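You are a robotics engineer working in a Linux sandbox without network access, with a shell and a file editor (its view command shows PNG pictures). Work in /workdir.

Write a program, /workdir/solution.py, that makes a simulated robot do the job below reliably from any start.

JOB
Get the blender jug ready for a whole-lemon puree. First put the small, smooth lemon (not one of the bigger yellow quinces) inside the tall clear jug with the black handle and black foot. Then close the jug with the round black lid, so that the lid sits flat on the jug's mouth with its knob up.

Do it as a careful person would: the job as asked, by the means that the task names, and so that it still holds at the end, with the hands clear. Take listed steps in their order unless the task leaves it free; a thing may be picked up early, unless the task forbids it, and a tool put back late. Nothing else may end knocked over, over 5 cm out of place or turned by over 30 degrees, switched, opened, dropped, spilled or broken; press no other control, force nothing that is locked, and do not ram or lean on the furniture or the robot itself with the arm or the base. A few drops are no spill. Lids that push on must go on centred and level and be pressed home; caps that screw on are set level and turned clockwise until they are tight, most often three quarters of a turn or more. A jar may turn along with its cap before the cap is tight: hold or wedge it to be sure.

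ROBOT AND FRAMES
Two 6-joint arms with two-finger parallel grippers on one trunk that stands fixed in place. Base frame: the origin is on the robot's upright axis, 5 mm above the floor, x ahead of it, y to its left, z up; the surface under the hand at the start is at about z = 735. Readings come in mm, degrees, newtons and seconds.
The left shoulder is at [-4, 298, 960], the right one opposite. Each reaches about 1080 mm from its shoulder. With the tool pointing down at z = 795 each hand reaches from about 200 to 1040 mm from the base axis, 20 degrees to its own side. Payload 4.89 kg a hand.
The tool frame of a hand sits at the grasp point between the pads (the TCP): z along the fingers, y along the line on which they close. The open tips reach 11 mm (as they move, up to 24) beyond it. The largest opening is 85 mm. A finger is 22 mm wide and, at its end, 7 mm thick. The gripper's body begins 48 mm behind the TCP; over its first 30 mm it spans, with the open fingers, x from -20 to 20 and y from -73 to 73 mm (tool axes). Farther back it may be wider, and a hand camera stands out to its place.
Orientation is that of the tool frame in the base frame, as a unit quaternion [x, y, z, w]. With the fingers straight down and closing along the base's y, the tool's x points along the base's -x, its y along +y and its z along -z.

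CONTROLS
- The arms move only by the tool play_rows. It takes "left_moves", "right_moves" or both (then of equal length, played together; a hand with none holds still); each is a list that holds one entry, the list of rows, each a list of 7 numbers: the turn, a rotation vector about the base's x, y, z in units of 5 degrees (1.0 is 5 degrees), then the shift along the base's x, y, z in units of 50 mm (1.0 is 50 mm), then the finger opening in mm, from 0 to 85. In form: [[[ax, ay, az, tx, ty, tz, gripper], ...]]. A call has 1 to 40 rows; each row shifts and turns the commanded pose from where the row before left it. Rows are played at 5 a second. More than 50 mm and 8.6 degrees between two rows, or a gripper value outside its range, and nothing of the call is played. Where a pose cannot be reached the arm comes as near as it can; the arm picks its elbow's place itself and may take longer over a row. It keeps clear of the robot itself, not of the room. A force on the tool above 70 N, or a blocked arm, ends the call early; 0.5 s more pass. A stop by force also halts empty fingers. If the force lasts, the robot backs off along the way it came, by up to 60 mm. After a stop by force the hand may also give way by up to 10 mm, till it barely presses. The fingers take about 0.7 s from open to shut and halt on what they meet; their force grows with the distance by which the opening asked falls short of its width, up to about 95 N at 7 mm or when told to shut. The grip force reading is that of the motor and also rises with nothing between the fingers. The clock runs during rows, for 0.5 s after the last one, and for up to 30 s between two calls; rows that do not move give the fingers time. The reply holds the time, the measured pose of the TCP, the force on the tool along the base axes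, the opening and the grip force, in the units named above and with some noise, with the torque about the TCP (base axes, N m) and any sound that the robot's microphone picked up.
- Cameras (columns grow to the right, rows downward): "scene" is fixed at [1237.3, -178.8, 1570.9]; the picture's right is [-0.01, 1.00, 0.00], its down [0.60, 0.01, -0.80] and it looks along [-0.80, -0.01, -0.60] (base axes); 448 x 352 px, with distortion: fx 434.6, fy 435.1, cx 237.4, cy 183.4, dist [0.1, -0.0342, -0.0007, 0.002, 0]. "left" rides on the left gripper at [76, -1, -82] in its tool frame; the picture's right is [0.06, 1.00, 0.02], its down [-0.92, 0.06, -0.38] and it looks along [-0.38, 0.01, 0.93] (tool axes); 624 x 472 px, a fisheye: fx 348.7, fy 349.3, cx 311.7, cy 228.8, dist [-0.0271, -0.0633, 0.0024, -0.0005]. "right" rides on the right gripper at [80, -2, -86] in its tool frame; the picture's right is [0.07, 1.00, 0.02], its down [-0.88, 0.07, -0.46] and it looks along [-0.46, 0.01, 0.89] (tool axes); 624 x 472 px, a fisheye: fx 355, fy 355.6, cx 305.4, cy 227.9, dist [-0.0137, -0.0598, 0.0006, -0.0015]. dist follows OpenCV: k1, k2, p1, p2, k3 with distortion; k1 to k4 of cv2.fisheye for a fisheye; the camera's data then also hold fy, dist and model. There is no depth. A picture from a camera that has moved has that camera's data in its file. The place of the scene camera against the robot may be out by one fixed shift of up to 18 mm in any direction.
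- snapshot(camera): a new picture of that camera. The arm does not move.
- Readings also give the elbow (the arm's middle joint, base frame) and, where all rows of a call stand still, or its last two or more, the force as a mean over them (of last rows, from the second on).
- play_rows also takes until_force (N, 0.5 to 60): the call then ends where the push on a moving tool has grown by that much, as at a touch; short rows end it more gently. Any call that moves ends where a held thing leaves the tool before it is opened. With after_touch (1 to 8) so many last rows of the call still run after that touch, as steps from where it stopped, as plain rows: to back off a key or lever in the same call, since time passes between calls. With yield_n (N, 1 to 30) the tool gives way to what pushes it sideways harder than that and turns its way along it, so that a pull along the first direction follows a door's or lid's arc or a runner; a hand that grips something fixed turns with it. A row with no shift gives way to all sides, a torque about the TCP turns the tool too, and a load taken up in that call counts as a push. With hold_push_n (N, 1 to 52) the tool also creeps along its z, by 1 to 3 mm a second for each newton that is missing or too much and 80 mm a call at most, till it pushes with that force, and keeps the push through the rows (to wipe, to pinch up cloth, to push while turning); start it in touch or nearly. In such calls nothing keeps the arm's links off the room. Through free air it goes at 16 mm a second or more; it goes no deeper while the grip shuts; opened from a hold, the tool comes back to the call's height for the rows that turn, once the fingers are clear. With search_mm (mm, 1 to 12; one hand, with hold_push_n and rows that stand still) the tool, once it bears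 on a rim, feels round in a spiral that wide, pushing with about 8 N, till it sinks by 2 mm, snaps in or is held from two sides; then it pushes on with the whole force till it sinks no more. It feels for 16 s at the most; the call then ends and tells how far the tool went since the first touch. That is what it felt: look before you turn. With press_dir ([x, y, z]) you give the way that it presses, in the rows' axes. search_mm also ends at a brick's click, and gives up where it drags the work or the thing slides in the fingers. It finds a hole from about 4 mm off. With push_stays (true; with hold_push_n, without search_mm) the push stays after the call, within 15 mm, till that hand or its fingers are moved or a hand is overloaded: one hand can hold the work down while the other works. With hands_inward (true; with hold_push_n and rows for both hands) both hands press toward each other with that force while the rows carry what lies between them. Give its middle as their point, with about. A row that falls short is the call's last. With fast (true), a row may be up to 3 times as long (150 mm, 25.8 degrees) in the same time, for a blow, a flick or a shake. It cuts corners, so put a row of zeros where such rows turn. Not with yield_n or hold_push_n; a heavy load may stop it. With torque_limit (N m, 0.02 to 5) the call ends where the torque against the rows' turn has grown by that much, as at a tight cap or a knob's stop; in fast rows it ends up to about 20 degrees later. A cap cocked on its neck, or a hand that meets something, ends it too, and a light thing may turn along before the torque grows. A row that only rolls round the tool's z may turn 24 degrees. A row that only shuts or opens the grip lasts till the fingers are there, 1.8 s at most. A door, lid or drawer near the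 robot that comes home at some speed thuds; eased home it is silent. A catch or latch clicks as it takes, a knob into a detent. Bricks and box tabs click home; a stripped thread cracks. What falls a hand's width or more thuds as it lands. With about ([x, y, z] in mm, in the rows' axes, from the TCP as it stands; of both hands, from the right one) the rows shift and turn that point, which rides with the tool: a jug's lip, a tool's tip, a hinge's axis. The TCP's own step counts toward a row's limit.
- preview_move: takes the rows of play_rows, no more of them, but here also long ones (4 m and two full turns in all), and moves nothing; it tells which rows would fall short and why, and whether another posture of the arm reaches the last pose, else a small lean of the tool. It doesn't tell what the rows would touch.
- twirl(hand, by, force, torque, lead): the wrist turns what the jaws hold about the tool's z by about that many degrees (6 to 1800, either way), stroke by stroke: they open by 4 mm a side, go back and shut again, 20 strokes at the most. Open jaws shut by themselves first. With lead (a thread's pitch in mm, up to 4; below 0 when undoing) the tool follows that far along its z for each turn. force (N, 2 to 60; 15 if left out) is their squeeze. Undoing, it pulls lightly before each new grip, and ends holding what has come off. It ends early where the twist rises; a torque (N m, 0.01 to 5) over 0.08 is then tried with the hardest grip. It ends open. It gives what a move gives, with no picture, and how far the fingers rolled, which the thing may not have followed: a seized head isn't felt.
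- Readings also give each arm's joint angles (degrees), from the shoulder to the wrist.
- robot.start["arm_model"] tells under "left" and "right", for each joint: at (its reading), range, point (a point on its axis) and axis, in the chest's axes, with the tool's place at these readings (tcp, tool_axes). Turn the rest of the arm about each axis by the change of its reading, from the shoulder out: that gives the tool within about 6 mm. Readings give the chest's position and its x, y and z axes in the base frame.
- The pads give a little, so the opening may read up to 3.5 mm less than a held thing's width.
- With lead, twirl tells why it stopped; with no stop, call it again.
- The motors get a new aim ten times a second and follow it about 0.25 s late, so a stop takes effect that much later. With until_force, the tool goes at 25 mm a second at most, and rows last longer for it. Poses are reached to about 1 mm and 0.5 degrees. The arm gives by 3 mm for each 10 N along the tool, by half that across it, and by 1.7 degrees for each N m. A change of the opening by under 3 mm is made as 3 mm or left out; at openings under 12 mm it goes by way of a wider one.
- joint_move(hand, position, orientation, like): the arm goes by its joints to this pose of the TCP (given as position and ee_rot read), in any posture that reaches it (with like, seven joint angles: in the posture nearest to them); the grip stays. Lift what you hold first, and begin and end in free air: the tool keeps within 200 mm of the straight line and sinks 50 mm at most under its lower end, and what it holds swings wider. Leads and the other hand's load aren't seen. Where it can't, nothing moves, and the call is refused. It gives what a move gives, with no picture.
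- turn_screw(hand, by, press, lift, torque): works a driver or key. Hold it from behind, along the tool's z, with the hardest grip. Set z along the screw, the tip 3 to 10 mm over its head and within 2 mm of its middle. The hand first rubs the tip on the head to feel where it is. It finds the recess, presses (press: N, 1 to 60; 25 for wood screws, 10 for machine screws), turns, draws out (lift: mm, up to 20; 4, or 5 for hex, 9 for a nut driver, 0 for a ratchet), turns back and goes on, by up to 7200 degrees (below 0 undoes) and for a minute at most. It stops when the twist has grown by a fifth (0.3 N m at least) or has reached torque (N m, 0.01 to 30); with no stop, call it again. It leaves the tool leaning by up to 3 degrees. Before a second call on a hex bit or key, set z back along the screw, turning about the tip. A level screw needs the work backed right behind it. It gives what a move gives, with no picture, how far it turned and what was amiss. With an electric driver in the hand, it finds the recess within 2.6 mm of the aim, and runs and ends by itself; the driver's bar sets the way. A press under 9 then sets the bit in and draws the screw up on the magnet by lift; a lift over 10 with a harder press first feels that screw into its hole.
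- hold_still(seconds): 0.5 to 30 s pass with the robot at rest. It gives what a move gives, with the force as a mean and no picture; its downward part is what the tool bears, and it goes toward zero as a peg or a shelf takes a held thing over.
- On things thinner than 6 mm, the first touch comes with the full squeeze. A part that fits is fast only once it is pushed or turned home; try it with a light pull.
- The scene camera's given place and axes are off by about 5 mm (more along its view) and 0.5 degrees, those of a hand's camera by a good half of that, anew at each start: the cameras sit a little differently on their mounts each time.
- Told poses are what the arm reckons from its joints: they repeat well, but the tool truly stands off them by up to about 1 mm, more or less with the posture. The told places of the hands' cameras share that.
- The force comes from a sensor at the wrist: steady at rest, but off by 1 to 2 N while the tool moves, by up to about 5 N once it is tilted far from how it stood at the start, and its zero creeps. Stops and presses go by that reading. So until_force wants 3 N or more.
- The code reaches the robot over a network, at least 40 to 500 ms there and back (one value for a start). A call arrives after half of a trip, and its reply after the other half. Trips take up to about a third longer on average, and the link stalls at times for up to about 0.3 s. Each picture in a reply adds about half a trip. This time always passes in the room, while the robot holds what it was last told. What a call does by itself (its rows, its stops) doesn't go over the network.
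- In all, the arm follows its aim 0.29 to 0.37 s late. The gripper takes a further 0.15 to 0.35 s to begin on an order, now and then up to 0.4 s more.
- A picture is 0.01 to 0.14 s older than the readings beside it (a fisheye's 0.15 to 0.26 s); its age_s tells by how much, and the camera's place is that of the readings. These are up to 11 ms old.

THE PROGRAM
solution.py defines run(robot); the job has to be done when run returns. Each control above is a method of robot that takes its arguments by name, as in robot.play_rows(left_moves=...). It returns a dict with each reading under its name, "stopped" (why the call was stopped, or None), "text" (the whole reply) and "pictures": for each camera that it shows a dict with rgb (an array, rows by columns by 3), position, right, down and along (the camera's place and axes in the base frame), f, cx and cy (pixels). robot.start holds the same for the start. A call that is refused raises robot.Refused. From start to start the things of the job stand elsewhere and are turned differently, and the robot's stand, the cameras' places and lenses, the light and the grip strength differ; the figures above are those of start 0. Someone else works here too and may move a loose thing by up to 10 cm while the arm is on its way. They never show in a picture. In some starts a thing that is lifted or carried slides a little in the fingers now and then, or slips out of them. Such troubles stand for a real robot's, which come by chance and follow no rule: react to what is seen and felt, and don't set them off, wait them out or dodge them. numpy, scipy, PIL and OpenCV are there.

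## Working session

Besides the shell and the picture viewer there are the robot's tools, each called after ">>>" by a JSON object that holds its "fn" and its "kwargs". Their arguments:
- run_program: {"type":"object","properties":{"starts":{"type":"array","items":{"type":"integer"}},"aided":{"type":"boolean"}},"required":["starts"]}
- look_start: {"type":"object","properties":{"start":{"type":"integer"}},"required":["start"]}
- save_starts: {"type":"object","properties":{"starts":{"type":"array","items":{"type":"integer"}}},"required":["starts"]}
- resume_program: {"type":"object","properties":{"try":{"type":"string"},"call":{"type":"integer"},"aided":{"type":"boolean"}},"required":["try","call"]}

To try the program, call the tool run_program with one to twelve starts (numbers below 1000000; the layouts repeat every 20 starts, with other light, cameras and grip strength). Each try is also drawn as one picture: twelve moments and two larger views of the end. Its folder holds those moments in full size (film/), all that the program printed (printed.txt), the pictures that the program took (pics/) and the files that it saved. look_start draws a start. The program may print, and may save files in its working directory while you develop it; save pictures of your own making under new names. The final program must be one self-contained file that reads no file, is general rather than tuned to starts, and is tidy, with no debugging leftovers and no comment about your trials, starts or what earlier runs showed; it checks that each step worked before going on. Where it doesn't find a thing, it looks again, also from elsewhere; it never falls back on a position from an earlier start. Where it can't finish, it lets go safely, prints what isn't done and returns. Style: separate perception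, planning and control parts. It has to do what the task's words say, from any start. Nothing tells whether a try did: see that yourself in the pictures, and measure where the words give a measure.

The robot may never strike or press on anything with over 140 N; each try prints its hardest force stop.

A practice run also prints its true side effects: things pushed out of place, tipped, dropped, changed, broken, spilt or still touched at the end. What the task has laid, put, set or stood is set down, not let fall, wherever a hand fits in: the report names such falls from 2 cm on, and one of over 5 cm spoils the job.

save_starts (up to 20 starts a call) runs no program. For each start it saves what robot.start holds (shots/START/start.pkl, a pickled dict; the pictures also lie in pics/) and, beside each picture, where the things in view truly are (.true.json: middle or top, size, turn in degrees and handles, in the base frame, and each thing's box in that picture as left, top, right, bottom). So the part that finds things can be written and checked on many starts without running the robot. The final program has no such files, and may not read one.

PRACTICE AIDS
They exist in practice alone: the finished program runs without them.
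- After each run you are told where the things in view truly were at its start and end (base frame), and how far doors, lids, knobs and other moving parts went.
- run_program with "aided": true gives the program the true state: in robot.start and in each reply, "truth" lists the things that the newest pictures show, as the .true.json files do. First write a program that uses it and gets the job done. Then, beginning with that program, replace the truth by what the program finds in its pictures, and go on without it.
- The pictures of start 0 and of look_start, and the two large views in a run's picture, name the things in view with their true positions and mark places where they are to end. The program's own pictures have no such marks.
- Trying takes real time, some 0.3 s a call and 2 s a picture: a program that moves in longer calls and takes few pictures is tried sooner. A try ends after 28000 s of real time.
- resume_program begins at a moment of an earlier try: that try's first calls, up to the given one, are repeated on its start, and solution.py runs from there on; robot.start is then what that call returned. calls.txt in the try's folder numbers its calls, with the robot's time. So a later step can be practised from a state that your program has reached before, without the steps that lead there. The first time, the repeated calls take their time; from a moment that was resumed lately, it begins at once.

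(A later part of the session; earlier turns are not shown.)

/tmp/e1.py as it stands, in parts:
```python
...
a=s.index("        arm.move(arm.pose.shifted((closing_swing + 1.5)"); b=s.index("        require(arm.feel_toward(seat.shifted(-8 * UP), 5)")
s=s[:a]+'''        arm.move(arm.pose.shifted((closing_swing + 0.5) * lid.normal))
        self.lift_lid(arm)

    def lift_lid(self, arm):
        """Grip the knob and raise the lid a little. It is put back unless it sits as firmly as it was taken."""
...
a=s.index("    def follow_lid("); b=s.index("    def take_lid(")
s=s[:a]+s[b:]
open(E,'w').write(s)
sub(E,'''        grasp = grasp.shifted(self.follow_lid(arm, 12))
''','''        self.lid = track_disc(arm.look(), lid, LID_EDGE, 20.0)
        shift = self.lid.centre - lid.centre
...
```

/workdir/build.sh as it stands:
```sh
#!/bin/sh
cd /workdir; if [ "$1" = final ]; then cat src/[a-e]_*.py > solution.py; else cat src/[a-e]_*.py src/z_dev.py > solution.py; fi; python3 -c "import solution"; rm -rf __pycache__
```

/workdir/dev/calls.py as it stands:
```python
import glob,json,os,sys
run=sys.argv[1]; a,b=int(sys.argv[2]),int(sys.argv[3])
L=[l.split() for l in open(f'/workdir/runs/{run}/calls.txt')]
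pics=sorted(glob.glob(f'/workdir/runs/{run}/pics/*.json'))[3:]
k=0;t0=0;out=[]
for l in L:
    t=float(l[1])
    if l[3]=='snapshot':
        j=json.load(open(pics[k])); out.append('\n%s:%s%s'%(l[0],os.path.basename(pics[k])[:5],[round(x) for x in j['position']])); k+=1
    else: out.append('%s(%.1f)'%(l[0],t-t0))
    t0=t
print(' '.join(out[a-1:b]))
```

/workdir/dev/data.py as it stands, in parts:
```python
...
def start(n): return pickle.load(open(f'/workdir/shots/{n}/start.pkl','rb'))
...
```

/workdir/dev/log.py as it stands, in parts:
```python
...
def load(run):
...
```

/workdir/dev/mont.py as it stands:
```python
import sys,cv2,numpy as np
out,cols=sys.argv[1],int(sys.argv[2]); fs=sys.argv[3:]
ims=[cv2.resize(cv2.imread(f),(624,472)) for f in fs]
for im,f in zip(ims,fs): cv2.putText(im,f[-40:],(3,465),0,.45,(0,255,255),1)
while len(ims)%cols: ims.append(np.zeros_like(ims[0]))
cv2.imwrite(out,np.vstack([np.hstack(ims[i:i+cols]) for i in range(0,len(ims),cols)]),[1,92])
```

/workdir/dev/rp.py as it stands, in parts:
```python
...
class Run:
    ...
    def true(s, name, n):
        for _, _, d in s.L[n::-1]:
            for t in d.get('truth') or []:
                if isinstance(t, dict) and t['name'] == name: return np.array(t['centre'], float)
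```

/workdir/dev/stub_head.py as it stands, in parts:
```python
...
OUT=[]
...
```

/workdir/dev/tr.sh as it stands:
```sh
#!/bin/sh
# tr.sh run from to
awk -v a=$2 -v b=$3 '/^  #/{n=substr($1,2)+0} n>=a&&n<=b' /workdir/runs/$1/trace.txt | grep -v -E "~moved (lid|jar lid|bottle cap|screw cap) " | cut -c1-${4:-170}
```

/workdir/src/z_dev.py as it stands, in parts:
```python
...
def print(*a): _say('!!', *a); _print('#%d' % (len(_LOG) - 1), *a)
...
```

```bash
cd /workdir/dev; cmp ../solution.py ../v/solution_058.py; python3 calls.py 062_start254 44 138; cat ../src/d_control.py
```

```text
44(2.4) 
45:059_r[362, -24, 1160] 46(2.2) 
47:061_r[303, 15, 1160] 48(6.7) 49(2.7) 
50:065_l[234, 268, 1162] 51(2.4) 
52:067_l[287, 376, 1164] 53(4.2) 
54:070_l[295, 43, 1162] 55(2.1) 
56:072_l[354, 84, 1163] 57(5.1) 
58:075_r[235, -312, 1200] 59(2.2) 60(4.1) 
61:079_l[279, 319, 916] 62(2.0) 63(2.0) 64(4.1) 
65:084_l[337, 519, 1287] 66(2.9) 
67:086_l[577, 400, 1287] 68(2.9) 
69:088_l[498, 170, 1288] 70(3.2) 
71:091_l[218, 229, 1287] 72(3.2) 
73:093_r[344, -521, 1284] 74(2.9) 
75:095_r[584, -402, 1284] 76(2.9) 
77:098_r[504, -172, 1285] 78(3.1) 
79:100_r[224, -232, 1284] 80(5.8) 81(2.6) 
82:104_l[264, 203, 1162] 83(2.4) 
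84:106_l[334, 302, 1163] 85(4.0) 
86:109_l[295, 43, 1163] 87(2.2) 
88:111_l[352, 85, 1163] 89(5.0) 
90:113_r[235, -311, 1199] 91(2.0) 92(4.5) 
93:117_l[420, 298, 876] 94(1.6) 95(2.4) 96(1.4) 
97:122_l[422, 297, 836] 98(2.0) 99(1.9) 100(1.8) 
101:126_l[420, 296, 862] 102(2.0) 103(4.9) 
104:130_r[235, -311, 1199] 
105:131_l[291, 113, 1056] 106(1.8) 107(1.7) 108(17.4) 109(1.5) 110(1.6) 111(4.3) 112(2.3) 
113:140_r[263, -202, 1284] 114(3.2) 
115:143_r[544, -262, 1285] 116(3.7) 
117:145_r[362, -24, 1160] 118(2.1) 
119:147_r[304, 15, 1161] 120(5.7) 
121:149_r[234, -315, 1199] 122(4.3) 
123:152_r[234, -315, 1199] 
124:153_l[288, 109, 1054] 125(1.8) 126(1.9) 127(2.5) 128(1.4) 129(2.5) 130(1.7) 131(1.5) 132(2.4) 
133:163_l[265, 64, 1163] 134(2.2) 
135:165_l[339, 117, 1163] 136(4.3) 137(1.9) 138(2.6)
# ----------------------------------------------------------------------------
# Control
# ----------------------------------------------------------------------------

SQUEEZED_WIDTH = 0.835   # the share of its width at which fruit is held well, yet not bruised
LEAST_GRIP = 6.0
GRIP_STEP = 3.1          # the least change that the jaws make


class Trouble(Exception):
    """A step did not work out."""


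def require(value, complaint):
    if not value:
        raise Trouble(complaint)
    return value


@dataclass
class Load:
    """What a hand holds: the pose at which it can be set down, and the opening that lets it go."""
    rest: Pose
    release: float


class Arm:
    """One arm with its gripper and camera. Both arms share the latest readings."""

    def __init__(self, robot, readings, hand):
        self.robot, self.readings, self.hand = robot, readings, hand
        self.chain = Chain(robot.start, hand)
        self.grip = FULL_OPENING
        self.mount = np.zeros(3)
        self.way_out = None
        self.load = None

    def reading(self, name):
        return np.array(self.readings[f"{self.hand}_{name}"], float)

    @property
    def pose(self):
        return Pose(self.reading("position"), Rotation.from_quat(self.reading("ee_rot")))

    @property
    def opening(self):
        return float(self.reading("opening"))

    def grips(self):
        return self.opening > 25 and self.reading("finger_force") > 2

    def shoot(self):
        return Shot(self.robot.snapshot(camera=self.hand)["pictures"][self.hand], self.pose, self.opening)

    def look(self):
        return self.shoot().view(self.mount)

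    def play(self, poses, **options):
        """Play one row for each pose. Returns why that was stopped, or None."""
        rows = [[*((after.rotation * before.rotation.inv()).as_rotvec(degrees=True) / 5).tolist(),
                 *((after.position - before.position) / 50).tolist(), float(self.grip)]
                for before, after in zip([self.pose, *poses], poses)]
        for first in range(0, len(rows), 40):
            try:
                reply = self.robot.play_rows(**{f"{self.hand}_moves": [rows[first:first + 40]]}, **options)
            except self.robot.Refused as refusal:
                raise Trouble(f"a move was refused: {refusal}") from refusal
            self.readings.update(reply)
            self.check_load()
            if reply["stopped"]:
                return reply["stopped"]
        return None

    def short_of(self, pose):
        return float(np.linalg.norm(self.pose.position - pose.position))

    def move(self, *waypoints, step=45.0):
        """Go through free air and come to rest."""
        for remaining in (waypoints, waypoints[-1:]):
            poses = [self.pose]
            for waypoint in remaining:
                poses += poses_between(poses[-1], waypoint, step)
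            stopped = self.play(poses[1:] + poses[-1:] * 2)
            lifted_off = stopped and "left the tool" in stopped and not self.load
            require(not stopped or lifted_off, f"the {self.hand} arm was {stopped}")
            if self.short_of(waypoints[-1]) < 3:
                return
            require(np.linalg.norm(self.reading("contact_force")) < 15, f"something holds the {self.hand} hand back")
        require(self.short_of(waypoints[-1]) < 8, f"the {self.hand} arm fell short of its aim")

    def feel_toward(self, pose, force):
        """Go slowly until something pushes back. Returns whether it did."""
        self.way_out = self.way_out or self.pose
        return self.play(poses_between(self.pose, pose, 5.0), until_force=force) is not None

    def withdraw(self):
        """Go back to where the hand began to feel its way."""
        if self.way_out:
            self.move(self.way_out, step=12.0)
        self.way_out = None

    def press_down(self, force, **options):
        """Press, then ease off again. Given search_mm, the tool first feels round for a seat."""
        self.play([self.pose] * 8, hold_push_n=force, press_dir=[0, 0, -1], **options)
        self.play([self.pose.shifted(0.25 * force * UP)] * 3)

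        self.grip = float(np.clip(opening, 0, FULL_OPENING))
        self.play([self.pose] * 3)

    def grip_gently(self, width):
        """Close on a fruit of about that width in one even stroke, and farther only if it hardly resists."""
        self.set_grip(min(self.grip, SQUEEZED_WIDTH * width))
        if self.reading("finger_force") < LEAST_GRIP:
            self.set_grip(self.grip - GRIP_STEP)

    def check_load(self):
        """Take up the slack if the load has slid in the fingers. It is lost if they meet nothing."""
        if self.load and not self.grips():
            load, self.load = self.load, None
            self.set_grip(self.grip - GRIP_STEP)
            require(self.grips(), f"the {self.hand} hand has lost what it held")
            self.load = load

    def release(self, opening):
        self.load = None
        self.set_grip(opening)

    def put_down(self, pose):
        """Lower the load toward a pose until it rests, and let go."""
        self.feel_toward(pose, 4)
        self.release(self.load.release)
```

View /workdir/runs/062_start254/film.png

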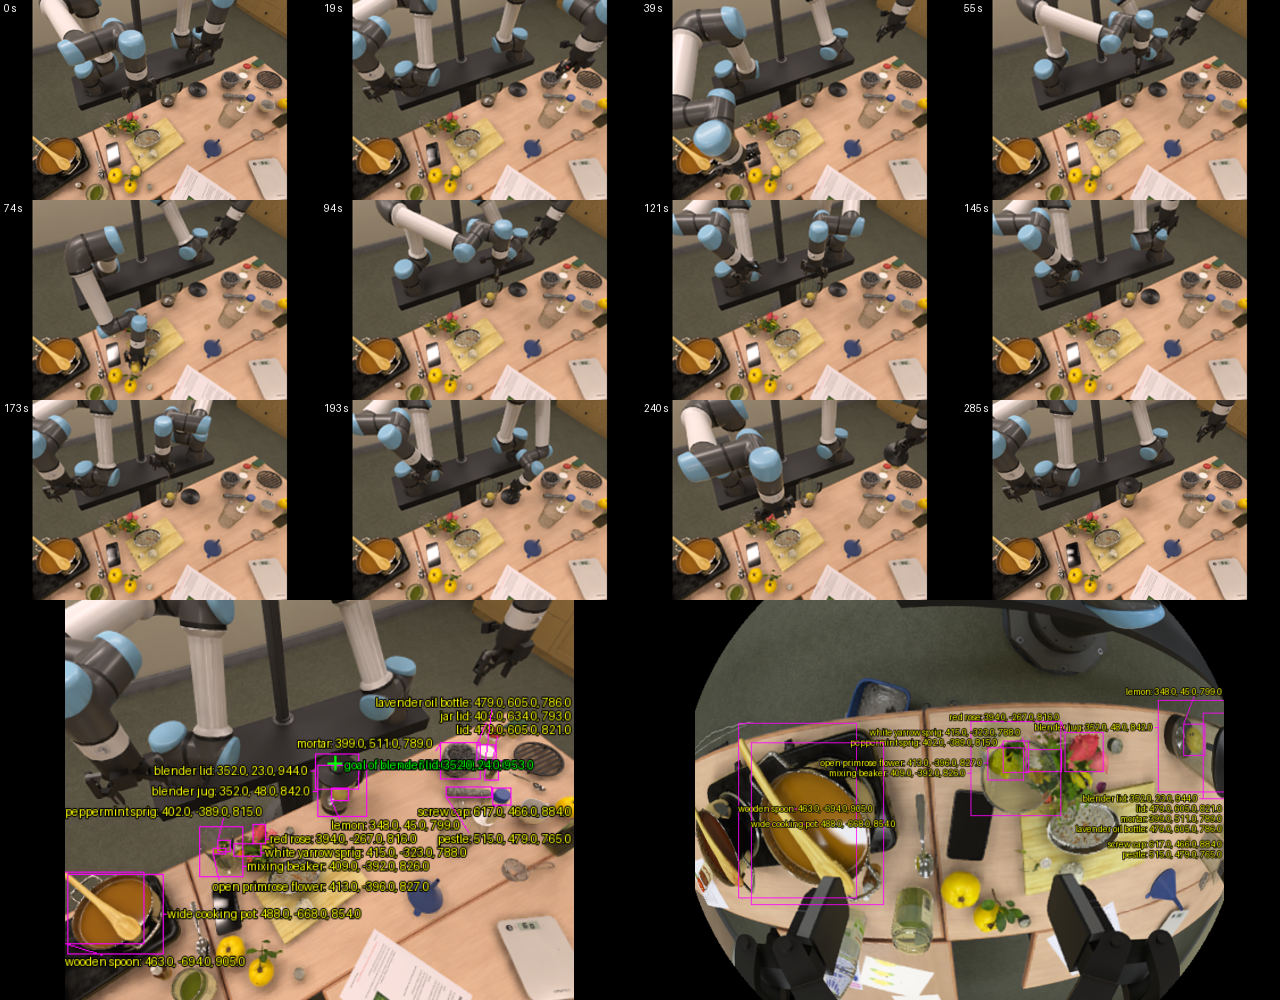

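```bash
cd /workdir && ./build.sh; cd dev; P=../runs/062_start254/pics; python3 mont.py /tmp/a.jpg 3 $P/109_left.png $P/131_left.png $P/153_left.png $P/145_right.png $P/163_left.png $P/165_left.png
```

```text
(no output)
```

>>> {"fn": "run_program", "kwargs": {"starts": [254], "aided": true}}

```text
start 254: the program ran to its end; ended at 296 s after 151 calls; force stops 0; side effects: none; picture: runs/063_start254/film.png
truly, at the start (base frame, mm): lemon middle [702.0, -344.0, 774.0], turned -87.0 degrees; blender jug middle [352.0, 52.0, 842.0], turned 93.0 degrees; blender lid middle [353.0, 278.0, 764.0], turned -122.0 degrees; evening primrose flower middle [438.0, -262.0, 809.0], turned -85.0 degrees; pink rose middle [409.0, -232.0, 814.0], turned -87.0 degrees; red rose middle [394.0, -267.0, 816.0], turned -87.0 degrees; mint sprig middle [470.0, -254.0, 782.0], turned -88.0 degrees; thyme sprig middle [489.0, -283.0, 779.0], turned -87.0 degrees; lemon balm sprig middle [467.0, -288.0, 787.0], turned -86.0 degrees; short yarrow sprig middle [405.0, -255.0, 779.0], turned -87.0 degrees; rosemary sprig middle [459.0, -313.0, 781.0], turned -85.0 degrees; rosebud sprig middle [456.0, -317.0, 788.0], turned -85.0 degrees; open primrose flower middle [413.0, -396.0, 827.0], turned -87.0 degrees; oval grater middle [553.0, -214.0, 768.0], turned -99.0 degrees; pink yarrow sprig middle [397.0, -309.0, 780.0], turned -87.0 degrees; white yarrow sprig middle [415.0, -323.0, 788.0], turned -85.0 degrees
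truly, at the end (base frame, mm): lemon middle [343.0, 9.0, 800.0], turned 19.0 degrees; blender jug middle [352.0, 51.0, 842.0], turned 92.0 degrees; blender lid middle [352.0, 27.0, 944.0], turned -158.0 degrees; wooden spoon middle [463.0, -694.0, 905.0], turned 31.0 degrees; open primrose flower middle [413.0, -396.0, 827.0], turned -87.0 degrees; screw cap middle [617.0, 466.0, 884.0], turned -48.0 degrees; mixing beaker middle [409.0, -392.0, 826.0], turned -149.0 degrees; peppermint sprig middle [402.0, -389.0, 815.0], turned -87.0 degrees; lid middle [479.0, 605.0, 821.0], turned -130.0 degrees; mortar middle [399.0, 511.0, 789.0], turned -58.0 degrees; wide cooking pot middle [488.0, -668.0, 854.0], turned -87.0 degrees; jar lid middle [402.0, 634.0, 793.0], turned -103.0 degrees; red rose middle [394.0, -267.0, 816.0], turned -87.0 degrees; lavender oil bottle middle [479.0, 605.0, 786.0], turned -130.0 degrees; pestle middle [515.0, 479.0, 765.0], turned -117.0 degrees; white yarrow sprig middle [415.0, -323.0, 788.0], turned -85.0 degrees
truly, parts that move: lid safety pin slides from 0 (shut) to 5 (open) mm: -0 at the start, -0 to -0 on the way, -0 at the end; spray button slides from 0 (shut) to 5 (open) mm: -0 at the start, -0 to -0 on the way, -0 at the end; dial turns from 0 (shut) to 355 (open) degrees: 0 at the start, 0 to 0 on the way, 0 at the end
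#61 Trouble: the lid has moved.
#103 Trouble: the lid slid in the fingers.
#151 Done: the lemon is in the jug and the lid sits flat on its mouth.
cpu 32
```

View /tmp/a.jpg

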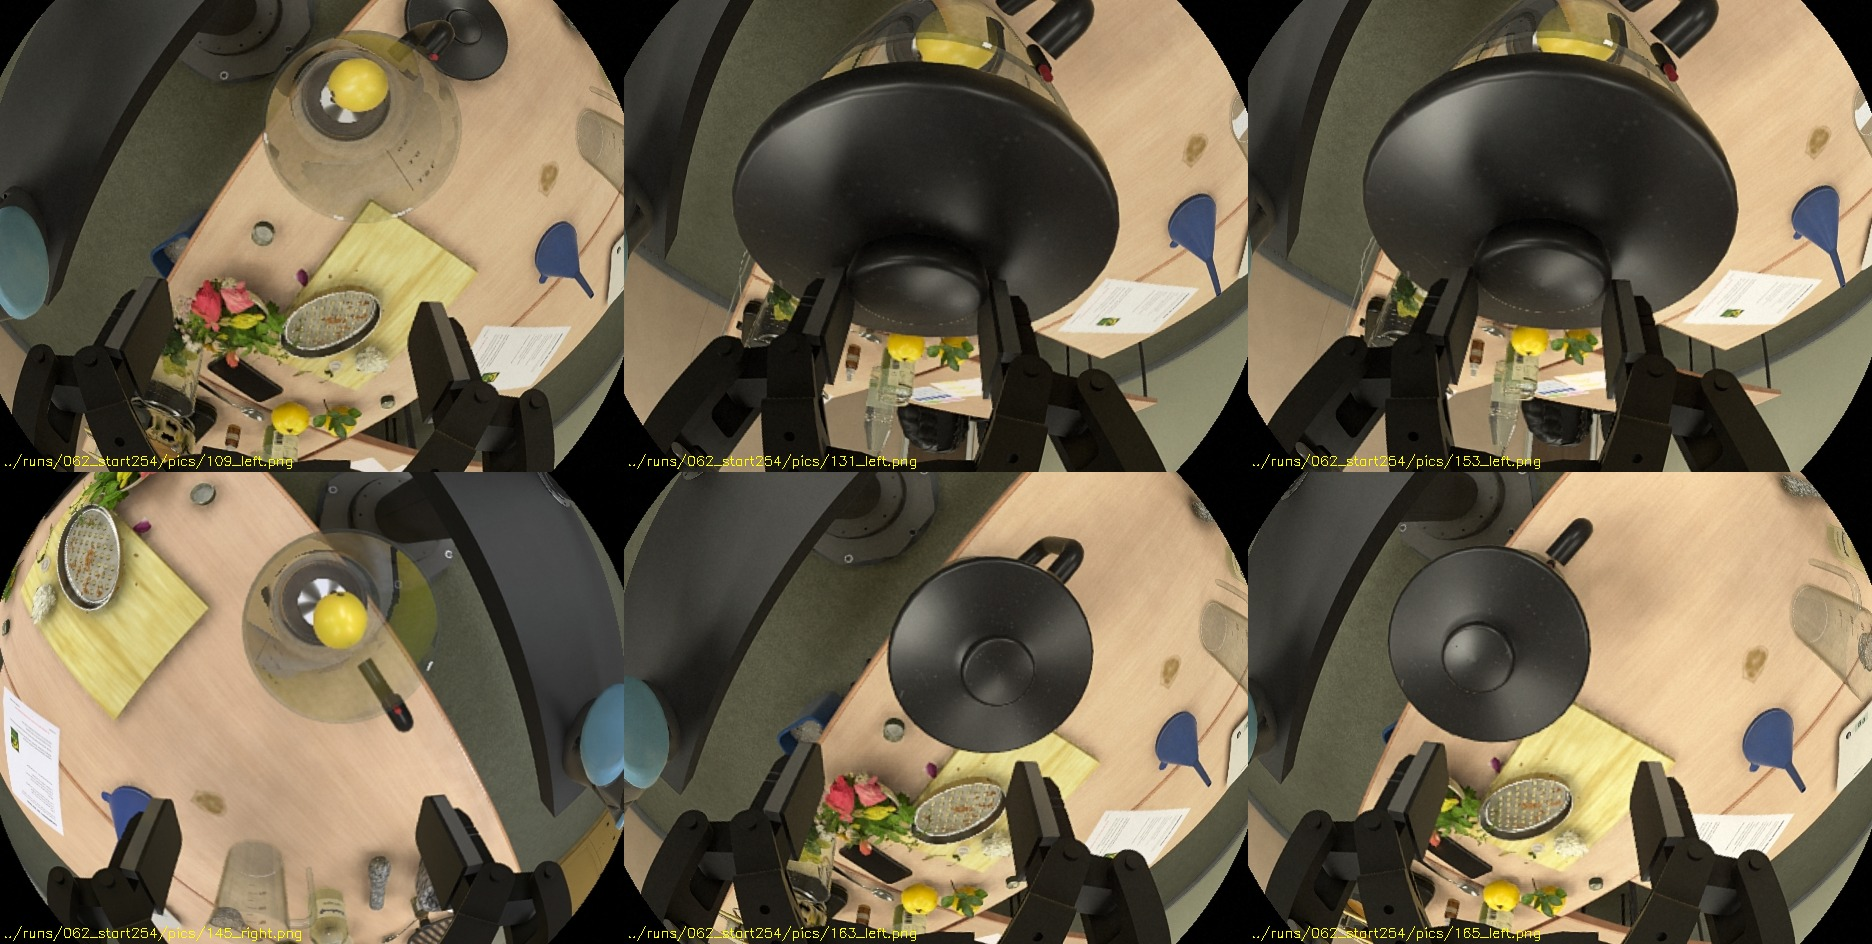

